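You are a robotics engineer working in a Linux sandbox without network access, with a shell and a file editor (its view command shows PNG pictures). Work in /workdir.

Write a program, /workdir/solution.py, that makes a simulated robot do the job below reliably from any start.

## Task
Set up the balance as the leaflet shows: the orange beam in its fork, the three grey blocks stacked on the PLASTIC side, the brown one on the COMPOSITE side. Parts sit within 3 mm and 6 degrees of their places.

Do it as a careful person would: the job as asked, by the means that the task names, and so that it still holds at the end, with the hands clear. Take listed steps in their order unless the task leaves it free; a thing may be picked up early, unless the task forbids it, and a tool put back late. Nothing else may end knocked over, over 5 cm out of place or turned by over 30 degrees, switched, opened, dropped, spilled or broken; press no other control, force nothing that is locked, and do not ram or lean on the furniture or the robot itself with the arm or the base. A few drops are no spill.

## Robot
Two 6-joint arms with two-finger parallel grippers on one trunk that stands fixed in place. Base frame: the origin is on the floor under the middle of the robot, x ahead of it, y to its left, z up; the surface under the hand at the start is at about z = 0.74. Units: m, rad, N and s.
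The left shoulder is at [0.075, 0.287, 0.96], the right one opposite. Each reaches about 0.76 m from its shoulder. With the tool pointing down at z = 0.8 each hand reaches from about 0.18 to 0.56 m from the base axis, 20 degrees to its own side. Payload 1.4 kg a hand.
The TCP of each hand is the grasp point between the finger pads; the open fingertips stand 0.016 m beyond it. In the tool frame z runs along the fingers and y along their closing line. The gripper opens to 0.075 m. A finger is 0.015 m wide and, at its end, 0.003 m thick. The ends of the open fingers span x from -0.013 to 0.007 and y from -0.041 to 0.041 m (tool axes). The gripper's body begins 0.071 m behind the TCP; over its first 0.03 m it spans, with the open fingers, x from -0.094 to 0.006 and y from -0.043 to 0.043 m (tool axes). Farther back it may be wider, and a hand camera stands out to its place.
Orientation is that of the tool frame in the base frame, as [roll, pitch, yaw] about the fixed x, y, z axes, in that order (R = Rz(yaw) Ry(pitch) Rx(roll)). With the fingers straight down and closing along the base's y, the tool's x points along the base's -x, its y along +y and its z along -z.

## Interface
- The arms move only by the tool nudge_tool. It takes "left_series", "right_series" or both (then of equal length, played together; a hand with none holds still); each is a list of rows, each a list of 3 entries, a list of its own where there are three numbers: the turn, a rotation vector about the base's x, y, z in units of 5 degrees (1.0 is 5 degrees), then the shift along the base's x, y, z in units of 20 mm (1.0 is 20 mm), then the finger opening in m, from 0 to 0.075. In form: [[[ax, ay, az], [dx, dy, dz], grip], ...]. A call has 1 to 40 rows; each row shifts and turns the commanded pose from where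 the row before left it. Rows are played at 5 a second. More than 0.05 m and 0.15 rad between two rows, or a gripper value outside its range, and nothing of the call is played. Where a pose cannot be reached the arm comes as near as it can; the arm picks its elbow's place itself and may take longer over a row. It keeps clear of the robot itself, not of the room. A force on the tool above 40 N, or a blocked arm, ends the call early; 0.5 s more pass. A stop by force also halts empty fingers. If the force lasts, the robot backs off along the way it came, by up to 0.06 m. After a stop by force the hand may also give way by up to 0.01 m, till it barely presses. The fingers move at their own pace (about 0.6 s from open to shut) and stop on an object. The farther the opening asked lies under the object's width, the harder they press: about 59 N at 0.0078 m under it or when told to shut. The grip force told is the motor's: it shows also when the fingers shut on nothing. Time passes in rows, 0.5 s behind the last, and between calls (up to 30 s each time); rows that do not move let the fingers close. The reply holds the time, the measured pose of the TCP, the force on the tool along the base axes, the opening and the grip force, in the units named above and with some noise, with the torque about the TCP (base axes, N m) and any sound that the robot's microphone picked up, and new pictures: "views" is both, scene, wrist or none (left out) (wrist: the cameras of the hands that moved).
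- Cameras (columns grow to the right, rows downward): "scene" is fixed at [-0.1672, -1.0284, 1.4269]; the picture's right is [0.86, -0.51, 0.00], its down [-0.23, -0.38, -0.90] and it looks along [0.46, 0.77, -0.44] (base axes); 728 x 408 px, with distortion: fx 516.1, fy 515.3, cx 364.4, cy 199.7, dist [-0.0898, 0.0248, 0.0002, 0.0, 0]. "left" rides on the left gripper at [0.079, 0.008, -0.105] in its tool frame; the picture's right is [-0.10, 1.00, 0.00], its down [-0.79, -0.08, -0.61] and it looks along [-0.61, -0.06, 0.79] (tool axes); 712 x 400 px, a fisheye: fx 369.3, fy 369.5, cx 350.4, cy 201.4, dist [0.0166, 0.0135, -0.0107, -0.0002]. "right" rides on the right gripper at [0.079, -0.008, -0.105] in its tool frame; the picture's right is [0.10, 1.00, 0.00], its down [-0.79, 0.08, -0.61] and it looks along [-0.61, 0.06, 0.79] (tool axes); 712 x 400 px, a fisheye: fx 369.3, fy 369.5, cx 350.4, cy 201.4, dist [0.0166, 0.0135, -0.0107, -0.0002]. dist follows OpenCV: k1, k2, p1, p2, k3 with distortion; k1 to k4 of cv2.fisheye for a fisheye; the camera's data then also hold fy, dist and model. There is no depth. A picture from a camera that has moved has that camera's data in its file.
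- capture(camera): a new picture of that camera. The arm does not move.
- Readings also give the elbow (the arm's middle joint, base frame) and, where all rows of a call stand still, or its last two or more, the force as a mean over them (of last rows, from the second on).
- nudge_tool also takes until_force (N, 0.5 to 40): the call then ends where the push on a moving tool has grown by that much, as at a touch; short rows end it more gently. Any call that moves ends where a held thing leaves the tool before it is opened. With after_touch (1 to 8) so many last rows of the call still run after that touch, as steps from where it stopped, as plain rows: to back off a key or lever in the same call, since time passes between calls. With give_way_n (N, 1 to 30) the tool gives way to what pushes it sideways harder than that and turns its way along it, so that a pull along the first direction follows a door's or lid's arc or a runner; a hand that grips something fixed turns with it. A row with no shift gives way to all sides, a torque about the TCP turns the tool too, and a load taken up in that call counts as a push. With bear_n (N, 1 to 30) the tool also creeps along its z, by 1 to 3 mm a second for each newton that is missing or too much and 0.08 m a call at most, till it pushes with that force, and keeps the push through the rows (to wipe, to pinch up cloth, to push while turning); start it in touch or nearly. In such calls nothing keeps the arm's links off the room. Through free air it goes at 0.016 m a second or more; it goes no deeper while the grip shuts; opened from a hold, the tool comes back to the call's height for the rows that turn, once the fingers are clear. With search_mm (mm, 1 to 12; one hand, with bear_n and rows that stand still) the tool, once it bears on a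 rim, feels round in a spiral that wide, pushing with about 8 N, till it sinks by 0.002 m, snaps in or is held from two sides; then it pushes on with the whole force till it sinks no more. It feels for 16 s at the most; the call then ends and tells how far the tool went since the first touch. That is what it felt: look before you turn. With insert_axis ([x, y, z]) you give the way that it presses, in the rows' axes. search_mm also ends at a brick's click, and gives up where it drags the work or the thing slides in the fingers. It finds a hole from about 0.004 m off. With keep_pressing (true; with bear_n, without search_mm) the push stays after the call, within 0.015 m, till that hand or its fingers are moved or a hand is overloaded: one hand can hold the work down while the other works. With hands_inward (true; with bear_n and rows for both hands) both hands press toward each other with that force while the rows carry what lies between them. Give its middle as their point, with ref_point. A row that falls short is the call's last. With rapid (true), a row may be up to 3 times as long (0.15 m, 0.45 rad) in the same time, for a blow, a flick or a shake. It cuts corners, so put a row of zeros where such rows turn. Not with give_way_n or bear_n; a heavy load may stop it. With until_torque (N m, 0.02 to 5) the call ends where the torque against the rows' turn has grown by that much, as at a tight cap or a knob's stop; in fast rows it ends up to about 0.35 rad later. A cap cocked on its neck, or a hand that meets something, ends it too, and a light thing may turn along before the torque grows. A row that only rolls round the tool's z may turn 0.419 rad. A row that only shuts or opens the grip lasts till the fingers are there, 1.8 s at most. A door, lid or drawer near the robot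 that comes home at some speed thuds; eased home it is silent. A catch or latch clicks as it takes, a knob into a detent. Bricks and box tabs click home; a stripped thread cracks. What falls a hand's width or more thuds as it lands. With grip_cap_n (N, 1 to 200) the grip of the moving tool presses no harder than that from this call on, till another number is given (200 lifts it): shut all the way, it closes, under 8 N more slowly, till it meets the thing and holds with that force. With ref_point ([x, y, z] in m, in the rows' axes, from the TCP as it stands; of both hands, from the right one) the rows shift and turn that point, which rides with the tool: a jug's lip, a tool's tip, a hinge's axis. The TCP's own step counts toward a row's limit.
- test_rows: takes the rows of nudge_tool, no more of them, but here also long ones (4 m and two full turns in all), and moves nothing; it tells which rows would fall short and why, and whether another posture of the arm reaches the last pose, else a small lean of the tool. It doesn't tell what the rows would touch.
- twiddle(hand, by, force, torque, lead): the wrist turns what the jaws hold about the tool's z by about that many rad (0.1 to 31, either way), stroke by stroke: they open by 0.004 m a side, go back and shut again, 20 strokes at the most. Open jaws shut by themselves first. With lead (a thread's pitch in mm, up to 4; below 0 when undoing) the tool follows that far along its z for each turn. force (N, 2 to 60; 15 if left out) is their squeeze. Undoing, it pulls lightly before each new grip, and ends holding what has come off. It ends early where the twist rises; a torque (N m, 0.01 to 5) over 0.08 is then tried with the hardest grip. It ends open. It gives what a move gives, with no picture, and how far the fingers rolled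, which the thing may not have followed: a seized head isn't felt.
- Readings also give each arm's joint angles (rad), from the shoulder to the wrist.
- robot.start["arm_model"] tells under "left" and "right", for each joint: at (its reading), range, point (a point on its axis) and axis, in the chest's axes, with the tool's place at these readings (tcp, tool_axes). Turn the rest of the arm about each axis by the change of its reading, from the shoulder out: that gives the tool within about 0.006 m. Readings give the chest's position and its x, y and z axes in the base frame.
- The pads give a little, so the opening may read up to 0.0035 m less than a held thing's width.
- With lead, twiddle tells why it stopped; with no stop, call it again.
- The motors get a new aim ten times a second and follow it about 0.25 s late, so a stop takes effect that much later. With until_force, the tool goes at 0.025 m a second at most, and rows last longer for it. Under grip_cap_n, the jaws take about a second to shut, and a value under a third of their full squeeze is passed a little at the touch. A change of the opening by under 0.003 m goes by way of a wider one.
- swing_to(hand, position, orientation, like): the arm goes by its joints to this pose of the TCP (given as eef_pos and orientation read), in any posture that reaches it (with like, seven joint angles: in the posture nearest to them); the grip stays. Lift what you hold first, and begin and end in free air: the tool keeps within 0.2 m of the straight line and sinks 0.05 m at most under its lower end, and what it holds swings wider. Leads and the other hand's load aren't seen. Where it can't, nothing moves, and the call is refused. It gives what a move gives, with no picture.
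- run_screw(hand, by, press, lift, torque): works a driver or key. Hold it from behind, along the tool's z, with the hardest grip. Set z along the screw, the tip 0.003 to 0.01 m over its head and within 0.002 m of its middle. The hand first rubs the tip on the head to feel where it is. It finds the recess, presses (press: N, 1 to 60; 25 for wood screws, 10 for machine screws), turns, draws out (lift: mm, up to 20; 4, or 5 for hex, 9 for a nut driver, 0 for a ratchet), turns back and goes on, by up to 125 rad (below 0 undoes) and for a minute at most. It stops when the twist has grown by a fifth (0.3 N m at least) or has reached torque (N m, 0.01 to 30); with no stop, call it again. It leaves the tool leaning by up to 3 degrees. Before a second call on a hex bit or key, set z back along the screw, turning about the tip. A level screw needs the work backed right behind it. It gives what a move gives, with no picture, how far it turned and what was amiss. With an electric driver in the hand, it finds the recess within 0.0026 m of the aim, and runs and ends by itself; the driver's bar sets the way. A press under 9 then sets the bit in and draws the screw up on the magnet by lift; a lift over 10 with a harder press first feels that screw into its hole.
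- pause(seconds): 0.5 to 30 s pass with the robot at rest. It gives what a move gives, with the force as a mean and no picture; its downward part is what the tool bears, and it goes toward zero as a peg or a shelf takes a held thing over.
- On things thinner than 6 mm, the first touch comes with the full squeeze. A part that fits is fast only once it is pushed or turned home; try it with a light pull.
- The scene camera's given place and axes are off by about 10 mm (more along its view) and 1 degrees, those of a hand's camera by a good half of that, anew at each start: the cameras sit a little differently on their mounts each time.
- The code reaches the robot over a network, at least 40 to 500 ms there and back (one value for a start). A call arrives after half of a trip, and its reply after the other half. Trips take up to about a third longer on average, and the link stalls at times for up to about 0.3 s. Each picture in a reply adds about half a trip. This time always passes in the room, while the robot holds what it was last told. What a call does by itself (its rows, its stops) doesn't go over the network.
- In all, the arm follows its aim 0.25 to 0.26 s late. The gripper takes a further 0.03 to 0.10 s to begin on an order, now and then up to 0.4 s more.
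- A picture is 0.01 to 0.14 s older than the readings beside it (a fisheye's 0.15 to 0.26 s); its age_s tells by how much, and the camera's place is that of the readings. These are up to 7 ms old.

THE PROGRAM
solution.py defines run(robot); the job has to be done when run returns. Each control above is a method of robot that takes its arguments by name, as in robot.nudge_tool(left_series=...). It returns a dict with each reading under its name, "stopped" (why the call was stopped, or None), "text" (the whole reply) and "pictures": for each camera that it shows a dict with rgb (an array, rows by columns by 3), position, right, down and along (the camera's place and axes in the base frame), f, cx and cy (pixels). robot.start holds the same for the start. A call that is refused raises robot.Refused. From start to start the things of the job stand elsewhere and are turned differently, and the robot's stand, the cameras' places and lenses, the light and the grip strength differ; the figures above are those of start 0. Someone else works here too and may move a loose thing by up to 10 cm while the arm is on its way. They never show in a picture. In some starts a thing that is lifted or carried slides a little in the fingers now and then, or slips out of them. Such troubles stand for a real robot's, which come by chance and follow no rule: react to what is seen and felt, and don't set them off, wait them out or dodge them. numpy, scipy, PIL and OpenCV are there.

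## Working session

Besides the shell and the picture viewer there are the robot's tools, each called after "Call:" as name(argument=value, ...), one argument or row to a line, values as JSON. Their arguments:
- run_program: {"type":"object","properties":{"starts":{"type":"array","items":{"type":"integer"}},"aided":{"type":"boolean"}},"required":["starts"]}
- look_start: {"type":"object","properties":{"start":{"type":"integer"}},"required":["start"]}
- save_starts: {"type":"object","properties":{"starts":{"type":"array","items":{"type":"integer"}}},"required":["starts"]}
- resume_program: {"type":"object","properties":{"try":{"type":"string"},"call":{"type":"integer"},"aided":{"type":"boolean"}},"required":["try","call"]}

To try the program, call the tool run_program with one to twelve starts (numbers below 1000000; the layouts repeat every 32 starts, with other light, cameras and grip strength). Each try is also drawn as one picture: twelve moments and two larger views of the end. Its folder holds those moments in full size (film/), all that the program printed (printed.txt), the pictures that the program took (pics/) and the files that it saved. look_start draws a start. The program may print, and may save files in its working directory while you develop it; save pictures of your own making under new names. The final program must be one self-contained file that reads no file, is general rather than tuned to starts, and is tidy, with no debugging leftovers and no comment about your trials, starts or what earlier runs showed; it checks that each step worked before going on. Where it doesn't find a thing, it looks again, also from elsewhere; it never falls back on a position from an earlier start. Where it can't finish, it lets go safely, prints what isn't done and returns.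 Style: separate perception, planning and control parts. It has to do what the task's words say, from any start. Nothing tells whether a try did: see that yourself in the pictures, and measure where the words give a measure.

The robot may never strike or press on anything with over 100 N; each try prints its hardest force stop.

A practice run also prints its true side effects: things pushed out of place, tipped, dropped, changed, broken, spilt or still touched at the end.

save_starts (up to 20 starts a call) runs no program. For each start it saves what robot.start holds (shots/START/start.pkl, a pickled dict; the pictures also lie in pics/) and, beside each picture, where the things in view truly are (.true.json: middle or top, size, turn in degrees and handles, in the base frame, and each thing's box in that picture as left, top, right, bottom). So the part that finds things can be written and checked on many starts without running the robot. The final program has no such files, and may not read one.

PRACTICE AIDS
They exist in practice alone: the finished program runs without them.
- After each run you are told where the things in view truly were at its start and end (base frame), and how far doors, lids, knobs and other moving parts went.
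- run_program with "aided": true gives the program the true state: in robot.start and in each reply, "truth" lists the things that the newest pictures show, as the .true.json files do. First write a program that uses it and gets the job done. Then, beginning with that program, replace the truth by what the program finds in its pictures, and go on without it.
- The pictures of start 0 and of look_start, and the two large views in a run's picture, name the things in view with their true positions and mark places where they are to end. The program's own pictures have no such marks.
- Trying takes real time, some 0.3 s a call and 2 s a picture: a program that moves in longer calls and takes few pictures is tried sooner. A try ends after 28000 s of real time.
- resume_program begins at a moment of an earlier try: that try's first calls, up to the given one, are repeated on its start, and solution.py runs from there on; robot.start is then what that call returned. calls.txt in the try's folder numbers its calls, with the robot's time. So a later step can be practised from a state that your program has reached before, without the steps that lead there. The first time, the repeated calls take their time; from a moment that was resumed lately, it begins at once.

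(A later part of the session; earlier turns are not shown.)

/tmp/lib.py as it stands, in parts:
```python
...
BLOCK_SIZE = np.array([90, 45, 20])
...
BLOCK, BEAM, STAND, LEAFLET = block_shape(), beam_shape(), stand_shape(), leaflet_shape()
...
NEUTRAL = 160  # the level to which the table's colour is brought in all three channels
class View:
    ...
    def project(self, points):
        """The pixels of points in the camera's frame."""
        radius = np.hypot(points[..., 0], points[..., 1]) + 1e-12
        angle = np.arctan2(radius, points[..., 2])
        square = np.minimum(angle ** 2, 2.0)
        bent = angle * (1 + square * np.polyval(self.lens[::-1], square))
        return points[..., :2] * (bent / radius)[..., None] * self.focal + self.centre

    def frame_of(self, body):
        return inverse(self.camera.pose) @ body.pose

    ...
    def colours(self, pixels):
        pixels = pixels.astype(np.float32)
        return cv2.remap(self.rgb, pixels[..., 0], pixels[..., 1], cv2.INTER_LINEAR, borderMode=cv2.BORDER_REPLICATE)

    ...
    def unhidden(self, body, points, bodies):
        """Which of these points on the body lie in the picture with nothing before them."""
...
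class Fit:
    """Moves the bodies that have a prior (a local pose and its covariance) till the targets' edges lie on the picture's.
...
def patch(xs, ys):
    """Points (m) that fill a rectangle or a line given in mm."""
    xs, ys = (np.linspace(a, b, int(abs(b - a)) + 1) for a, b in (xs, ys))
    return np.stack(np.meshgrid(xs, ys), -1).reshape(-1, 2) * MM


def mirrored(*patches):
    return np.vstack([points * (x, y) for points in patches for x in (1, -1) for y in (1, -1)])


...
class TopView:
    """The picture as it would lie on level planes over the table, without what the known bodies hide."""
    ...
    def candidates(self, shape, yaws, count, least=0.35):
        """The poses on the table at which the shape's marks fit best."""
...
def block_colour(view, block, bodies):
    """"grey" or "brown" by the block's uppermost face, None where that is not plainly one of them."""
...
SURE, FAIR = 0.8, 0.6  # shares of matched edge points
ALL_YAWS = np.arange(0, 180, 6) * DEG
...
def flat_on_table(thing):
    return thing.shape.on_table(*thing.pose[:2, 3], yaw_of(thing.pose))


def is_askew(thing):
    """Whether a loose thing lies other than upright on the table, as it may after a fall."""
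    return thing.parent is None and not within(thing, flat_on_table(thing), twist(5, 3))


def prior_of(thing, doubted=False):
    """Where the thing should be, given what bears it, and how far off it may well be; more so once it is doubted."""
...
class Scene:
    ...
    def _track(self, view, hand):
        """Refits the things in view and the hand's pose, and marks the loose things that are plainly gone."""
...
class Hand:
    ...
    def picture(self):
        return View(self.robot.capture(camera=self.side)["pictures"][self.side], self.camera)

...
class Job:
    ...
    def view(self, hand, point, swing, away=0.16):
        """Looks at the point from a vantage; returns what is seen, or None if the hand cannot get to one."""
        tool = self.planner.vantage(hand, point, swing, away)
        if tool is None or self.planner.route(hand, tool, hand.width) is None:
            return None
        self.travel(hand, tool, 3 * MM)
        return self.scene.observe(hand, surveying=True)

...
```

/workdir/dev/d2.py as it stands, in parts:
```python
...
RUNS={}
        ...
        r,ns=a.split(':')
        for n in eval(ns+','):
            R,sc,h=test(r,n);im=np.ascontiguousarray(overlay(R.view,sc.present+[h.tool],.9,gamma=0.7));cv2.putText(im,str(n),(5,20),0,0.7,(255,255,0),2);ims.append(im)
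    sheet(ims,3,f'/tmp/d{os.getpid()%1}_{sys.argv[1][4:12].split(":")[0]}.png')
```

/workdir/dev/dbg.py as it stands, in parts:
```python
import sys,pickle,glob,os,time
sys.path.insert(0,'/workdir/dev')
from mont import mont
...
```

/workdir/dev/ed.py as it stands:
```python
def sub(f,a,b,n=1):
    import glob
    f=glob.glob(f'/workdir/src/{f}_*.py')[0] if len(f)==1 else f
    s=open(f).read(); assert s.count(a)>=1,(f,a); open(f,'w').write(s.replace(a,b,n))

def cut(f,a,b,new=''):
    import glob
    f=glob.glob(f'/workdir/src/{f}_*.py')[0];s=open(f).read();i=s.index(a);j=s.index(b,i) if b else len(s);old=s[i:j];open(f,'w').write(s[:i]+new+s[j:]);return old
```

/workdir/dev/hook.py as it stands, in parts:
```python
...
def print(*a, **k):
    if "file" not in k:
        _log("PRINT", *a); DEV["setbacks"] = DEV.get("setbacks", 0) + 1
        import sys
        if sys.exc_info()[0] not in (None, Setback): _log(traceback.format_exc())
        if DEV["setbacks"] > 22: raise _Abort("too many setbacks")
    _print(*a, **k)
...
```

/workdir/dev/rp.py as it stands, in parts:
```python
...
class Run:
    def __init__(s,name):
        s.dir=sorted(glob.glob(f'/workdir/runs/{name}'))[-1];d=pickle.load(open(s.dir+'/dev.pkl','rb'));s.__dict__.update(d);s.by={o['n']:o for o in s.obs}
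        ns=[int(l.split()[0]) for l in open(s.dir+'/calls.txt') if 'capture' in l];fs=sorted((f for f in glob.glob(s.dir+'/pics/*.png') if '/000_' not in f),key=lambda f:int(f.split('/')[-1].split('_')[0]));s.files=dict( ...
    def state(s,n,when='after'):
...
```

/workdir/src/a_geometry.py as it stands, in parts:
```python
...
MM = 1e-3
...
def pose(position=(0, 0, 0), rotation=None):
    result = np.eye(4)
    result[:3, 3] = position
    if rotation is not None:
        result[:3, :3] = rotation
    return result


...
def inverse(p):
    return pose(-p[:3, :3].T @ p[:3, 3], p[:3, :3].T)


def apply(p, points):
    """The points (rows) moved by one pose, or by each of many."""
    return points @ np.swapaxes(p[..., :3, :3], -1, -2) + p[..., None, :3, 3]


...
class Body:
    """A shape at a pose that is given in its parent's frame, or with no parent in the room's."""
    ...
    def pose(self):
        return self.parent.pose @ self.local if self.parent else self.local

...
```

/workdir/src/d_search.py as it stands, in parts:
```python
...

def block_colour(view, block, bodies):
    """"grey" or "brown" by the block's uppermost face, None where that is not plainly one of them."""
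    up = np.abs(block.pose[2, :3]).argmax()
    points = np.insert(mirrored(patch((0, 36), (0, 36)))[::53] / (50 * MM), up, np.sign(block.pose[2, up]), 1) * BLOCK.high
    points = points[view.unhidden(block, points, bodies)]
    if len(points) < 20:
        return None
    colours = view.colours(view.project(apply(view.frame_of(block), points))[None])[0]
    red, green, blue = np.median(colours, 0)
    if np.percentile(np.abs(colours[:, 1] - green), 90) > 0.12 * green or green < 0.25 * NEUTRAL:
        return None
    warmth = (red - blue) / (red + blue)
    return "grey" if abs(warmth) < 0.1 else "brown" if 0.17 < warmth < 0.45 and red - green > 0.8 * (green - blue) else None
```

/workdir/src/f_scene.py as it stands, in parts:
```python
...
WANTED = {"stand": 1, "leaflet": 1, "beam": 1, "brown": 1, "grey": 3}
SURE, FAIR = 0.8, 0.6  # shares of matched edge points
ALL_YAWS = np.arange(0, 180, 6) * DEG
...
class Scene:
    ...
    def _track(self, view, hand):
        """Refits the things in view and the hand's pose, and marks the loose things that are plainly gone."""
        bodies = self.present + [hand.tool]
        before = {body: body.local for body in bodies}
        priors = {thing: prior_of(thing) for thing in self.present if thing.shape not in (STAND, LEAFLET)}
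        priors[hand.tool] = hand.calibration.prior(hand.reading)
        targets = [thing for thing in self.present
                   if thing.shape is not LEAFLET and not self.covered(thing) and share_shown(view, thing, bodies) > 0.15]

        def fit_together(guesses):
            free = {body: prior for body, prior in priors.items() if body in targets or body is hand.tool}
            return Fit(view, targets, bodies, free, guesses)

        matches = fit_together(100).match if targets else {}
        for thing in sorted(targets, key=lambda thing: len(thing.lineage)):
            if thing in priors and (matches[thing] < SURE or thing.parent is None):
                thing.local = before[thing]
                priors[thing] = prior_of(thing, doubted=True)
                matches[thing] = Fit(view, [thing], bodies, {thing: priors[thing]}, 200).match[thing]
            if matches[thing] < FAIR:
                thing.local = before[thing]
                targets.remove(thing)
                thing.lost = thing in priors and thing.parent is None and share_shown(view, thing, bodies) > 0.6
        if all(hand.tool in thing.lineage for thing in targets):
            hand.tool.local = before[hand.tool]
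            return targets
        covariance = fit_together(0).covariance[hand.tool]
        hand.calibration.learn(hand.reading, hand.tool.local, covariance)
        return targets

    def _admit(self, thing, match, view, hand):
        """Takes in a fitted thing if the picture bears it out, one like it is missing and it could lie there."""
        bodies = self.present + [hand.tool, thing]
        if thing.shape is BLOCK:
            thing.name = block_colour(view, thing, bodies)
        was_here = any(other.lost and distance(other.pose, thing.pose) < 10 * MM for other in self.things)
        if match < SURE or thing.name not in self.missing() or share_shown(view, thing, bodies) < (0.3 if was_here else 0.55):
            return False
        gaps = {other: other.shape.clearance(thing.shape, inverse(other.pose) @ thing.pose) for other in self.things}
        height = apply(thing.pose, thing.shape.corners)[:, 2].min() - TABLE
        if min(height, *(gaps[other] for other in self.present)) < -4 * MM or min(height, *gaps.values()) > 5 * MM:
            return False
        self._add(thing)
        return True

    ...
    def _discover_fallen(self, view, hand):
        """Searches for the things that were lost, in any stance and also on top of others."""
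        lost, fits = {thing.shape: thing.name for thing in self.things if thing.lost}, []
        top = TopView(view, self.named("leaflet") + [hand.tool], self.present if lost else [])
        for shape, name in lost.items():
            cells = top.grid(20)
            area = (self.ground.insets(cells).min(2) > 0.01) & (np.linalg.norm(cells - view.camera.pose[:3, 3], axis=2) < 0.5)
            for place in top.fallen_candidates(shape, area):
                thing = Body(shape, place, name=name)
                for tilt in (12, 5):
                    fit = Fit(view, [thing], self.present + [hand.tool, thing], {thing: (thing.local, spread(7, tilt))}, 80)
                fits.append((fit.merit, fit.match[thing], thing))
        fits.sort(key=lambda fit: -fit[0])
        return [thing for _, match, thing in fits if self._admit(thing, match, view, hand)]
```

```bash
cd /workdir/dev && export OMP_NUM_THREADS=1; cat > /tmp/x.py <<'E'
import sys;sys.path.insert(0,'/workdir/dev')
from rp import *
import collections
rows=collections.defaultdict(list)
for d in sorted(glob.glob('/workdir/runs/01[789]*')):
    n=d.split('/')[-1]
    if n=='018_start20' or not os.path.exists(d+'/dev.pkl'): continue
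    R=Run(n)
    for o in R.obs[2:60:5]:
        sc,h=R.state(o['n']);v=R.view
        for k in o['seen']:
            t=sc.things[k]
            if t.shape is not BLOCK: continue
            eye=inverse(v.frame_of(t))[:3,3]
            for ax in range(3):
                if abs(eye[ax])-BLOCK.high[ax]<0.25*np.linalg.norm(eye): continue
                P=np.insert(mirrored(patch((0, 32), (0, 32)))[::53] / (50 * MM), ax, np.sign(eye[ax]), 1) * BLOCK.high
                P=P[v.unhidden(t,P,sc.present+[h.tool])]
                if len(P)<20: continue
                c=v.colours(v.project(apply(v.frame_of(t),P))[None])[0];r,g,b=np.median(c,0)
                rows[t.name,ax==2].append((g/160,(r-b)/(r+b),(r-g)/(r+g),(g-b)/(g+b),np.percentile(np.abs(c[:,1]-g),90)/g))
for k,v in rows.items(): print(k,len(v));print(np.percentile(v,[0,2,10,50,90,98,100],axis=0).T)
for r,n in(('019_start0',267),('019_start14',127),('019_start5',135)):
    R=Run(r);R.state(n);c=R.view.rgb[300:380,560:680].reshape(-1,3);r,g,b=np.median(c,0);print('wall',g/160,(r-b)/(r+b),(r-g)/(r+g),(g-b)/(g+b))
E
python /tmp/x.py; python d2.py 019_start0:138,141,152 019_start14:127
```

```text
('grey', False) 330
[[ 0.24  0.27  0.31  0.42  0.74  0.88  0.99]
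 [-0.03 -0.01  0.    0.06  0.14  0.2   0.51]
 [-0.02 -0.01  0.    0.02  0.05  0.07  0.3 ]
 [-0.02 -0.01  0.    0.04  0.1   0.14  0.25]
 [ 0.03  0.04  0.05  0.14  0.22  0.32  0.59]]
('grey', True) 242
[[ 0.35  0.38  0.47  0.82  0.94  0.99  1.  ]
 [-0.07 -0.05 -0.05 -0.02  0.07  0.14  0.57]
 [-0.02 -0.02 -0.02 -0.01  0.03  0.06  0.31]
 [-0.04 -0.03 -0.03 -0.01  0.04  0.09  0.31]
 [ 0.    0.01  0.01  0.03  0.49  0.81  1.16]]
('brown', False) 157
[[0.09 0.11 0.13 0.22 0.32 0.37 0.43]
 [0.24 0.25 0.29 0.37 0.66 0.73 0.76]
 [0.1  0.1  0.12 0.15 0.3  0.36 0.4 ]
 [0.14 0.15 0.17 0.25 0.43 0.5  0.53]
 [0.03 0.05 0.09 0.18 0.43 0.52 0.61]]
('brown', True) 96
[[0.15 0.16 0.2  0.44 0.64 0.75 0.77]
 [0.27 0.28 0.3  0.36 0.57 0.62 0.65]
 [0.13 0.13 0.14 0.16 0.22 0.23 0.25]
 [0.14 0.15 0.17 0.21 0.39 0.45 0.47]
 [0.01 0.01 0.02 0.11 0.54 0.77 1.06]]
wall 0.6262737 0.37117642 0.109400764 0.27285552
wall 0.6390211 0.33884025 0.09651207 0.2505208
wall 0.42890128 0.42525238 0.12890708 0.31353253
019_start0 138 ['brown'] 13s FOUND brown e29 tilt 87/43 m0.84 sh0.84 FALSE!!! missing ['grey'] (0.81 e11 None sh0.24) (0.75 e11 None sh0.52)
019_start0 141 ['grey', 'brown'] 12s FOUND grey e33 tilt 11/0 m0.82 sh1.00 FALSE!!! missing ['brown'] 
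019_start0 152 ['brown'] 10s missing ['brown'] (0.95 e2 None sh0.94) (0.66 e18 None sh0.66)
019_start14 127 ['beam'] 5s missing ['beam'] (0.40 e18 beam sh0.60)
```

View /tmp/d0_start0.png

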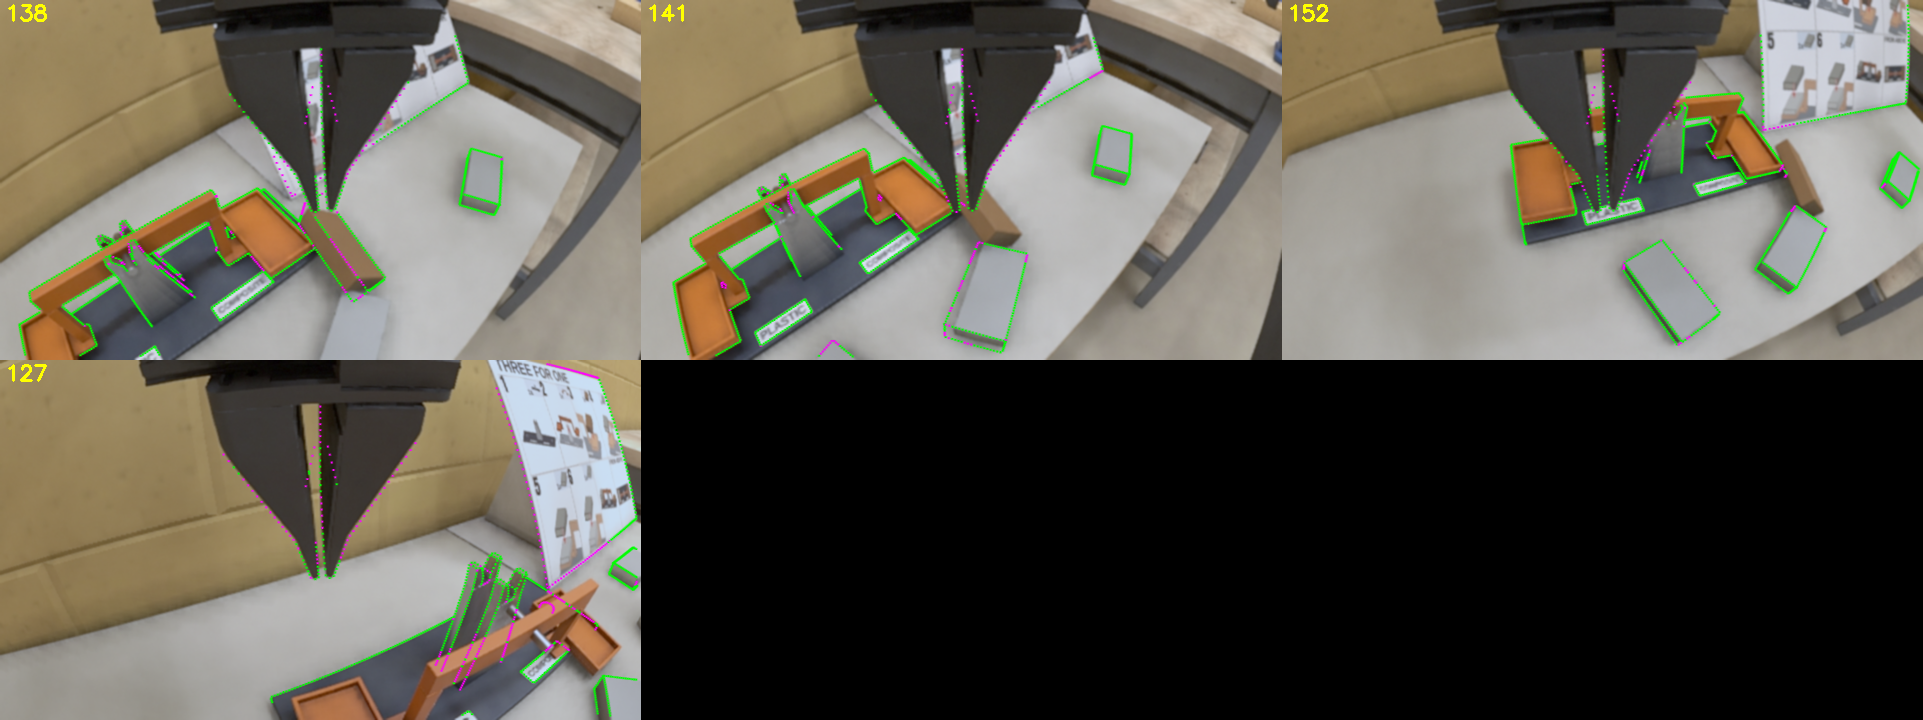

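```bash
cd /workdir && cat > /tmp/e.py <<'E'
import sys;sys.path.insert(0,'/workdir/dev')
from ed import *
cut('d','def block_colour',None,'''def block_colour(view, block, bodies):
    """"grey" or "brown" by the block's best shown upper face, None where that is not plainly one of them."""
    eye = inverse(view.frame_of(block))[:3, 3]
    axis = np.argmax(np.abs(eye) / BLOCK_SIZE * (np.sign(eye) * block.pose[2, :3] > 0.4))
    points = np.insert(mirrored(patch((0, 35), (0, 35)))[::53] / (50 * MM), axis, np.sign(eye[axis]), 1) * BLOCK.high
    points = points[view.unhidden(block, points, bodies)]
    if len(points) < 20:
        return None
    colours = view.colours(view.project(apply(view.frame_of(block), points))[None])[0]
    red, green, blue = np.median(colours, 0)
    if np.percentile(np.abs(colours[:, 1] - green), 85) > 0.16 * green or green < 0.2 * NEUTRAL:
        return None
    if abs(red - blue) < 0.11 * (red + blue):
        return "grey"
    return "brown" if 0.08 < (red - green) / (red + green) < 0.22 and 0.72 < (red - green) / (green - blue + 1) < 2 else None
''')
sub('f','''        if match < SURE or thing.name not in''','''        if match < (CERTAIN if is_askew(thing) else SURE) or thing.name not in''')
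sub('f','SURE, FAIR = 0.8, 0.6  # shares','CERTAIN, SURE, FAIR = 0.9, 0.8, 0.6  # shares')
E
python /tmp/e.py; cd dev; export OMP_NUM_THREADS=1; python - <<'E'
from rp import *
R=Run('019_start0');sc,h=R.state(141,'before');v=h.picture();sc._track(v,h)
for place in TopView(v,sc.present+[h.tool]).candidates(BLOCK,ALL_YAWS,10)+[flat_on_table(t) for t in sc.things if t.lost]:
    t=Body(BLOCK,place);f=Fit(v,[t],sc.present+[h.tool,t],{t:prior_of(t)},40);print(place[:3,3]*1e3,t.pose[:3,3]*1e3,round(f.match[t],2),block_colour(v,t,sc.present+[h.tool]))
E
(python d2.py 019_start0:138,141,145,152,156,164,183,186,201,225,267 & python d2.py 019_start5:132,135,142,146 019_start14:120,130,137  019_start20:88,91,125,128,163,166,169 019_start23:154,157,181; wait) 2>&1 | cut -c1-200
```

```text
[370.   47.5 750. ] [370.54  44.12 749.95] 0.78 grey
[ 357.5 -430.   750. ] [ 350.6  -430.77  750.01] 0.59 None
[ 327.5 -430.   750. ] [ 329.86 -430.71  750.02] 0.56 None
[ 502.5 -437.5  750. ] [ 499.19 -437.12  750.  ] 0.24 None
[ 275. -410.  750.] [ 272.17 -412.29  750.01] 0.6 None
[ 407.5 -432.5  750. ] [ 408.92 -430.06  750.01] 0.6 None
[ 482.5 -430.   750. ] [ 477.38 -428.86  750.  ] 0.54 None
[ 257.5 -732.5  750. ] [ 235.35 -741.61  750.01] 0.18 None
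[415.  107.5 750. ] [421.89 113.69 750.  ] 0.28 grey
[415.  90. 750.] [422.24  83.66 750.  ] 0.42 grey
[382.02  22.41 750.  ] [374.    38.67 749.96] 0.55 grey
[440.33  18.89 750.  ] [443.11  14.8  750.  ] 0.45 None
019_start5 132 ['brown'] 11s missing ['brown'] (0.46 e17 brown sh0.22)
019_start0 138 ['brown'] 12s missing ['brown', 'grey'] (0.81 e11 brown sh0.94) (0.75 e11 None sh0.84)
019_start5 135 ['brown'] 10s FOUND brown e3 tilt 20/22 m1.00 sh0.98
Traceback (most recent call last):
  File "/workdir/dev/d2.py", line 27, in <module>
    R,sc,h=test(r,n);im=np.ascontiguousarray(overlay(R.view,sc.present+[h.tool],.9,gamma=0.7));cv2.putText(im,str(n),(5,20),0,0.7,(255,255,0),2);ims.append(im)
           ~~~~^^^^^
  File "/workdir/dev/d2.py", line 4, in test
    sc,h=R.state(n,'before');lost=[t.name for t in sc.things if t.lost];t0=time.time()
         ~~~~~~~^^^^^^^^^^^^
  File "/workdir/dev/rp.py", line 14, in state
    o=s.by[n];S=o[when];rb=FakeRobot(s.start);job=Job(rb);H=job.hands;sc=job.scene
      ~~~~^^^
KeyError: 142
019_start0 141 ['grey', 'brown'] 11s missing ['brown', 'grey'] 
019_start0 145 ['grey', 'brown'] 8s FOUND grey e1 tilt 0/0 m0.91 sh1.00 FOUND brown e1 tilt 42/43 m0.91 sh0.98
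019_start0 152 ['brown'] 10s FOUND brown e41 tilt 51/43 m0.92 sh1.00 FALSE!!!
019_start0 156 ['brown'] 8s missing ['brown'] (0.76 e17 brown sh0.32)
019_start0 164 ['brown'] 8s missing ['brown'] (0.98 e12 brown sh0.96) (0.97 e5 brown sh1.00)
019_start0 183 ['brown'] 8s missing ['brown'] (0.68 e9 None sh0.84) (0.64 e15 brown sh0.78)
019_start0 186 ['brown'] 9s FOUND brown e1 tilt 41/43 m0.95 sh0.98
019_start0 201 ['brown'] 8s missing ['brown'] (0.96 e18 brown sh0.86) (0.95 e18 brown sh0.86)
019_start0 225 ['brown'] 9s missing ['brown'] (0.79 e20 brown sh0.76) (0.65 e22 None sh0.70)
019_start0 267 ['brown'] 7s missing ['brown'] 
```

```bash
cd /workdir && cat > /tmp/e.py <<'E'
import sys;sys.path.insert(0,'/workdir/dev')
from ed import *
sub('f','''        if min(height, *(gaps[other] for other in self.present)) < -4 * MM or min(height, *gaps.values()) > 5 * MM:''','''        if min(height, *(gaps[other] for other in self.present)) < -6 * MM or min(height, *gaps.values()) > 6 * MM:''')
sub('f','''            if matches[thing] < FAIR:
''','''            if matches[thing] < (SURE if is_askew(thing) else FAIR):
''')
sub('f','axis=2) < 0.5)','axis=2) < 0.45)')
sub('f','fits.append((fit.merit, fit.match[thing], thing))','fits.append((fit.match[thing] + fit.merit / 1000, fit.match[thing], thing))')
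sub('/workdir/dev/d2.py',"for n in eval(ns+','):\n","for n in eval(ns+','):\n            RUNS[r]=RUNS.get(r) or Run(r);n=min(RUNS[r].by,key=lambda m:abs(m-n))\n")
E
python /tmp/e.py; cd dev; export OMP_NUM_THREADS=1; 
(python d2.py 019_start0:138,152,164,201,228,232 & python d2.py 019_start5:142,146,150 019_start14:120,130,137  019_start20:88,91,125,128,163,166,169 019_start23:154,157,181; wait) 2>&1 | cut -c1-200
```

```text
019_start0 138 ['brown'] 8s missing ['brown', 'grey'] (0.81 e11 brown sh0.94) (0.75 e11 None sh0.84)
019_start5 141 ['brown'] 8s missing ['brown'] (0.69 e12 None sh0.40) (0.00 e17 None sh0.00)
019_start0 152 ['brown'] 8s FOUND brown e2 tilt 43/43 m0.95 sh0.94
019_start5 144 ['brown'] 9s FOUND brown e1 tilt 21/22 m1.00 sh1.00
019_start0 164 ['brown'] 7s FOUND brown e3 tilt 56/43 m1.00 sh1.00
019_start5 148 ['brown'] 8s missing ['brown'] (0.74 e23 brown sh0.70) (0.74 e22 brown sh0.78)
019_start14 120 ['beam'] 4s missing ['beam'] 
019_start0 201 ['brown'] 7s missing ['brown'] (0.96 e18 brown sh0.86) (0.95 e18 brown sh0.86)
019_start14 130 ['beam'] 4s FOUND beam e1 tilt 7/7 m0.97 sh0.72
019_start14 137 ['beam'] 4s missing ['beam'] (0.58 e4 beam sh0.53) (0.47 e20 beam sh0.61)
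019_start0 228 ['brown'] 7s missing ['brown'] (0.62 e21 None sh0.64)
019_start20 88 ['brown'] 7s missing ['brown'] (0.56 e18 brown sh0.14)
019_start0 232 ['brown'] 8s FOUND brown e2 tilt 47/43 m0.95 sh0.98
019_start20 91 ['brown'] 7s FOUND brown e0 tilt 18/20 m1.00 sh1.00
019_start20 125 ['brown'] 8s missing ['brown'] (0.46 e23 brown sh0.22)
019_start20 128 ['brown'] 7s FOUND brown e1 tilt 18/18 m0.99 sh1.00
019_start20 163 ['brown'] 8s missing ['brown'] (0.24 e15 brown sh0.28)
019_start20 166 ['brown'] 7s FOUND brown e3 tilt 24/16 m0.98 sh1.00
019_start20 169 ['brown'] 7s FOUND brown e1 tilt 17/16 m0.95 sh1.00
019_start23 154 ['grey'] 8s missing ['grey'] (0.76 e14 None sh0.54) (0.57 e23 grey sh0.42)
019_start23 157 ['grey'] 7s missing ['grey'] (1.00 e15 grey sh0.86) (0.93 e3 grey sh1.00)
019_start23 181 ['grey'] 8s missing ['grey'] (0.64 e13 None sh0.64) (0.62 e20 None sh0.64)
```

```bash
cd /workdir && ls . src dev bak && wc -l src/* && cat build.sh && cat dev/hook.py
```

```text
.:
__pycache__
bak
build.sh
dev
pics
runs
shots
solution.py
src
start0
tab.py

bak:
src_0
src_1
src_2
src_3
src_4
src_5
src_6
src_7

dev:
L.sh
S.sh
ba.py
ba2.py
c1.pkl
c1.py
c10.py
c11.py
c12.py
c13.py
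c14.py
c15.py
c2.py
c3.py
c4.py
c5.py
c6.py
c7.py
c8.py
c9.pkl
c9.py
d1.py
d2.py
dbg.py
drop.py
ed.py
ev.py
ex1.py
ex2.py
ex3.py
ex4.py
ex5.py
ex6.py
ex7.py
ex8.py
ex9.py
ex_common.py
f1.py
fin.py
fing.pkl
fit0.py
hook.py
k1.py
kin.py
mont.py
p1.py
p2.py
p3.py
p4.py
p5.py
p6.py
plot.py
q1.py
q10.py
q2.py
q3.py
q4.py
q5.py
q6.py
q7.py
q8.py
q9.py
r2.py
r3.py
rel.py
rp.py
s1.py
s2.py
s3.py
s4.py
t1.py
t2.py
tr.py
v.py
z.py

src:
a_geometry.py
b_shapes.py
c_camera.py
d_search.py
e_arm.py
f_scene.py
g_plan.py
h_hand.py
i_job.py
  222 src/a_geometry.py
   66 src/b_shapes.py
  173 src/c_camera.py
  156 src/d_search.py
  125 src/e_arm.py
  259 src/f_scene.py
  328 src/g_plan.py
  166 src/h_hand.py
  352 src/i_job.py
 1847 total
#!/bin/bash
cd /workdir; cat src/*.py > solution.py
if [ "$1" != final ]; then cat dev/hook.py >> solution.py; fi
for f in "${@:2}"; do cat $f >> solution.py; done
python -m py_compile solution.py && wc -l solution.py


# ---------------------------------------------------------------- DEV HOOK
import pickle, traceback, time
np.set_printoptions(precision=1, suppress=True, linewidth=250)
DEV = dict(log=open("log.txt", "w"), n=0, obs=[], truth=None, t=0.0, job=None, calls=[])
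def _md(t): return np.r_[t[:3] * 1e3, np.degrees(t[3:])]
def _log(*a): print(f"{DEV['n']:4d} {DEV['t']:6.1f}", *a, file=DEV["log"], flush=True)
_print = print
def print(*a, **k):
    if "file" not in k:
        _log("PRINT", *a); DEV["setbacks"] = DEV.get("setbacks", 0) + 1
        import sys
        if sys.exc_info()[0] not in (None, Setback): _log(traceback.format_exc())
        if DEV["setbacks"] > 22: raise _Abort("too many setbacks")
    _print(*a, **k)
class _Abort(BaseException): pass
class _Robot:
    def __init__(s, robot): s.robot = robot; s.start = robot.start; s.Refused = robot.Refused
    def __getattr__(s, name):
        def call(**k):
            if DEV["n"] > 620: raise _Abort("too many calls")
            r = (DEV.get(name) or (lambda robot, **k: getattr(robot, name)(**k)))(s.robot, **k); DEV["n"] += 1; DEV["t"] = r.get("time_s", DEV["t"])
            if name == "capture": DEV["truth"] = r.pop("truth", None); DEV["pic"] = {a: b for a, b in r["pictures"][k["camera"]].items() if a != "rgb"}
            else:
                DEV["calls"].append((DEV["n"], k, {a: b for a, b in r.items() if a not in ("pictures", "truth")}))
                extra = [l for l in r["text"].split("\n") if not l.startswith(("left_", "right_", "time_s", "chest")) and "joints allow" not in l and "stops so far" not in l]
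                if r["stopped"] or extra: _log("  REPLY", r["stopped"], extra)
            return r
        return call
def _state(job):
    things = job.scene.things; tools = [h.tool for h in job.hands]
    return dict(things=[(t.name, t.local.copy(), None if t.parent is None else (tools + things).index(t.parent) if t.parent in tools + things else None, t.lost) for t in things],
                hands=[dict(tool=h.tool.local.copy(), width=h.width, cam=h.camera.local.copy(), mount=h.mount, reading=h.reading, aim=h.aim, grip=h.grip,
                            cal=(h.calibration.errors.copy(), h.calibration.covariance.copy(), h.calibration.remainder.copy(), h.calibration.begun)) for h in job.hands],
                ground=None if job.scene.ground is None else (job.scene.ground.frame, job.scene.ground.box.copy()))
_MATCH = {}
_fit = Fit.__init__
def _fit_logged(s, *a, **k):
    _fit(s, *a, **k); _MATCH.update({b: (s.match[b], s.seen[b]) for b in s.match})
Fit.__init__ = _fit_logged
_observe = Scene.observe
def _observe_logged(s, hand, *a, **k):
    job = DEV["job"]; before = _state(job); pred = hand.tool.local; t0 = time.process_time(); _MATCH.clear()
    seen = _observe(s, hand, *a, **k)
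    DEV["obs"].append(dict(n=DEV["n"], side=hand.side, before=before, after=_state(job), truth=DEV["truth"], pic=DEV["pic"], seen=[s.things.index(t) for t in seen if t in s.things]))
    _log(f"  look {hand.side[0]}", _md(twist_between(pred, hand.tool.local)), " ".join(f"{t.name[:2]}{'' if t in seen else '?'}{'LOST' if t.lost else 'ASKEW' if is_askew(t) else ''}:{_MATCH[t][0]:.2f}/{_MATCH[t][1]}" for t in s.things if t in _MATCH), f"{time.process_time() - t0:.1f}s", _rel(job, hand, seen))
    return seen
def _rel(job, hand, seen):
    beam, load, out = job.scene.one("beam"), job.scene.load_of(hand), ""
    if beam in seen and beam.parent and beam.parent.name == "stand":
        out += f"| beam {_md(twist_between(seat(), beam.local))}"
        if load in seen and len(job.placed) < 5:
            t = Body(load.shape, inverse(beam.pose) @ load.pose); m = misfit(t, STEPS[len(job.placed)])
            if np.abs(m[:3]).max() < 0.04: out += f" load {_md(m)}"
    if load in seen: out += f" inhand {_md(twist_between(job.pick.grasp.tool, inverse(load.local)))}"
    return out
Scene.observe = _observe_logged
def _trace(cls, name, after=None):
    f = getattr(cls, name, None)
    if f is None: return
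    def g(s, *a, **k):
        if after is None: _log(name, *[getattr(x, "words", None) or getattr(x, "side", None) or getattr(x, "name", "") for x in a])
        t0 = time.process_time(); r = f(s, *a, **k)
        if after: _log(name, after(s, r, *a, **k), f"{time.process_time() - t0:.1f}s")
        return r
    setattr(cls, name, g)
for _n in ("fetch", "deliver", "take", "recover", "put_down", "wind_up", "release", "search", "put_in_tray", "put_on_stack"): _trace(Job, _n)
def _misfits(job): return " ".join(f"{t.name[:2]}{min((_md(misfit(t, st)) for st in STEPS if st.name == t.name), key=lambda m: np.abs(m[:3]).sum())}" for t in sorted(job.on_balance(), key=lambda t: (t.name, t.local[2, 3])) if t.parent.name in ("stand", "beam"))
_trace(Job, "inspect")
_trace(Job, "review", lambda s, r, *a, **k: f"{len(s.placed)} placed {_misfits(s)}")
_trace(Job, "align", lambda s, r, hand, body, goal, *a, **k: f"{r} {_md(twist_between(goal(), body.pose))}")
_trace(Hand, "move", lambda s, r, body, goals, *a, **k: f"      {_md(twist_between(goals[-1], body.pose))} aim-read {(s.aim - s.reading)[:3, 3] * 1e3}")
for _n in ("shut", "let_go"): _trace(Hand, _n, lambda s, r, *a: f"{s.width * 1e3:.1f}")
_trace(Planner, "choose_pick", lambda s, r, *a, **k: r and f"{r.hand.side} {r.thing.name} at {r.thing.pose[:3, 3] * 1e3} grasp {[g is r.grasp for g in GRASPS[r.thing.shape]].index(True)} turned {np.degrees(yaw_of(r.turned)):.0f}")
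_trace(Planner, "waiting_place", lambda s, r, *a, **k: None if r is None else f"{r[:3, 3] * 1e3} {np.degrees(yaw_of(r)):.0f}")
_trace(Planner, "route", lambda s, r, *a, **k: r and f"{r[0][0][:3, 3] * 1e3} {r[1][0][:3, 3] * 1e3} {r[1][-1][:3, 3] * 1e3} -> {a[1][:3, 3] * 1e3}")
_init = Job.__init__
def _init_logged(s, robot): _init(s, robot); DEV["job"] = s
Job.__init__ = _init_logged
_run = run
def run(robot):
    try: _run(_Robot(robot))
    except (Exception, _Abort):
        _log(traceback.format_exc()); _print(traceback.format_exc()[-400:])
    job = DEV["job"]
    _log("END", len(job.placed), _misfits(job))
    _print("calls", DEV["n"], "time", DEV["t"], "placed", len(job.placed))
    pickle.dump(dict(obs=DEV["obs"], calls=DEV["calls"], start={k: v for k, v in robot.start.items()}), open("dev.pkl", "wb"))
```

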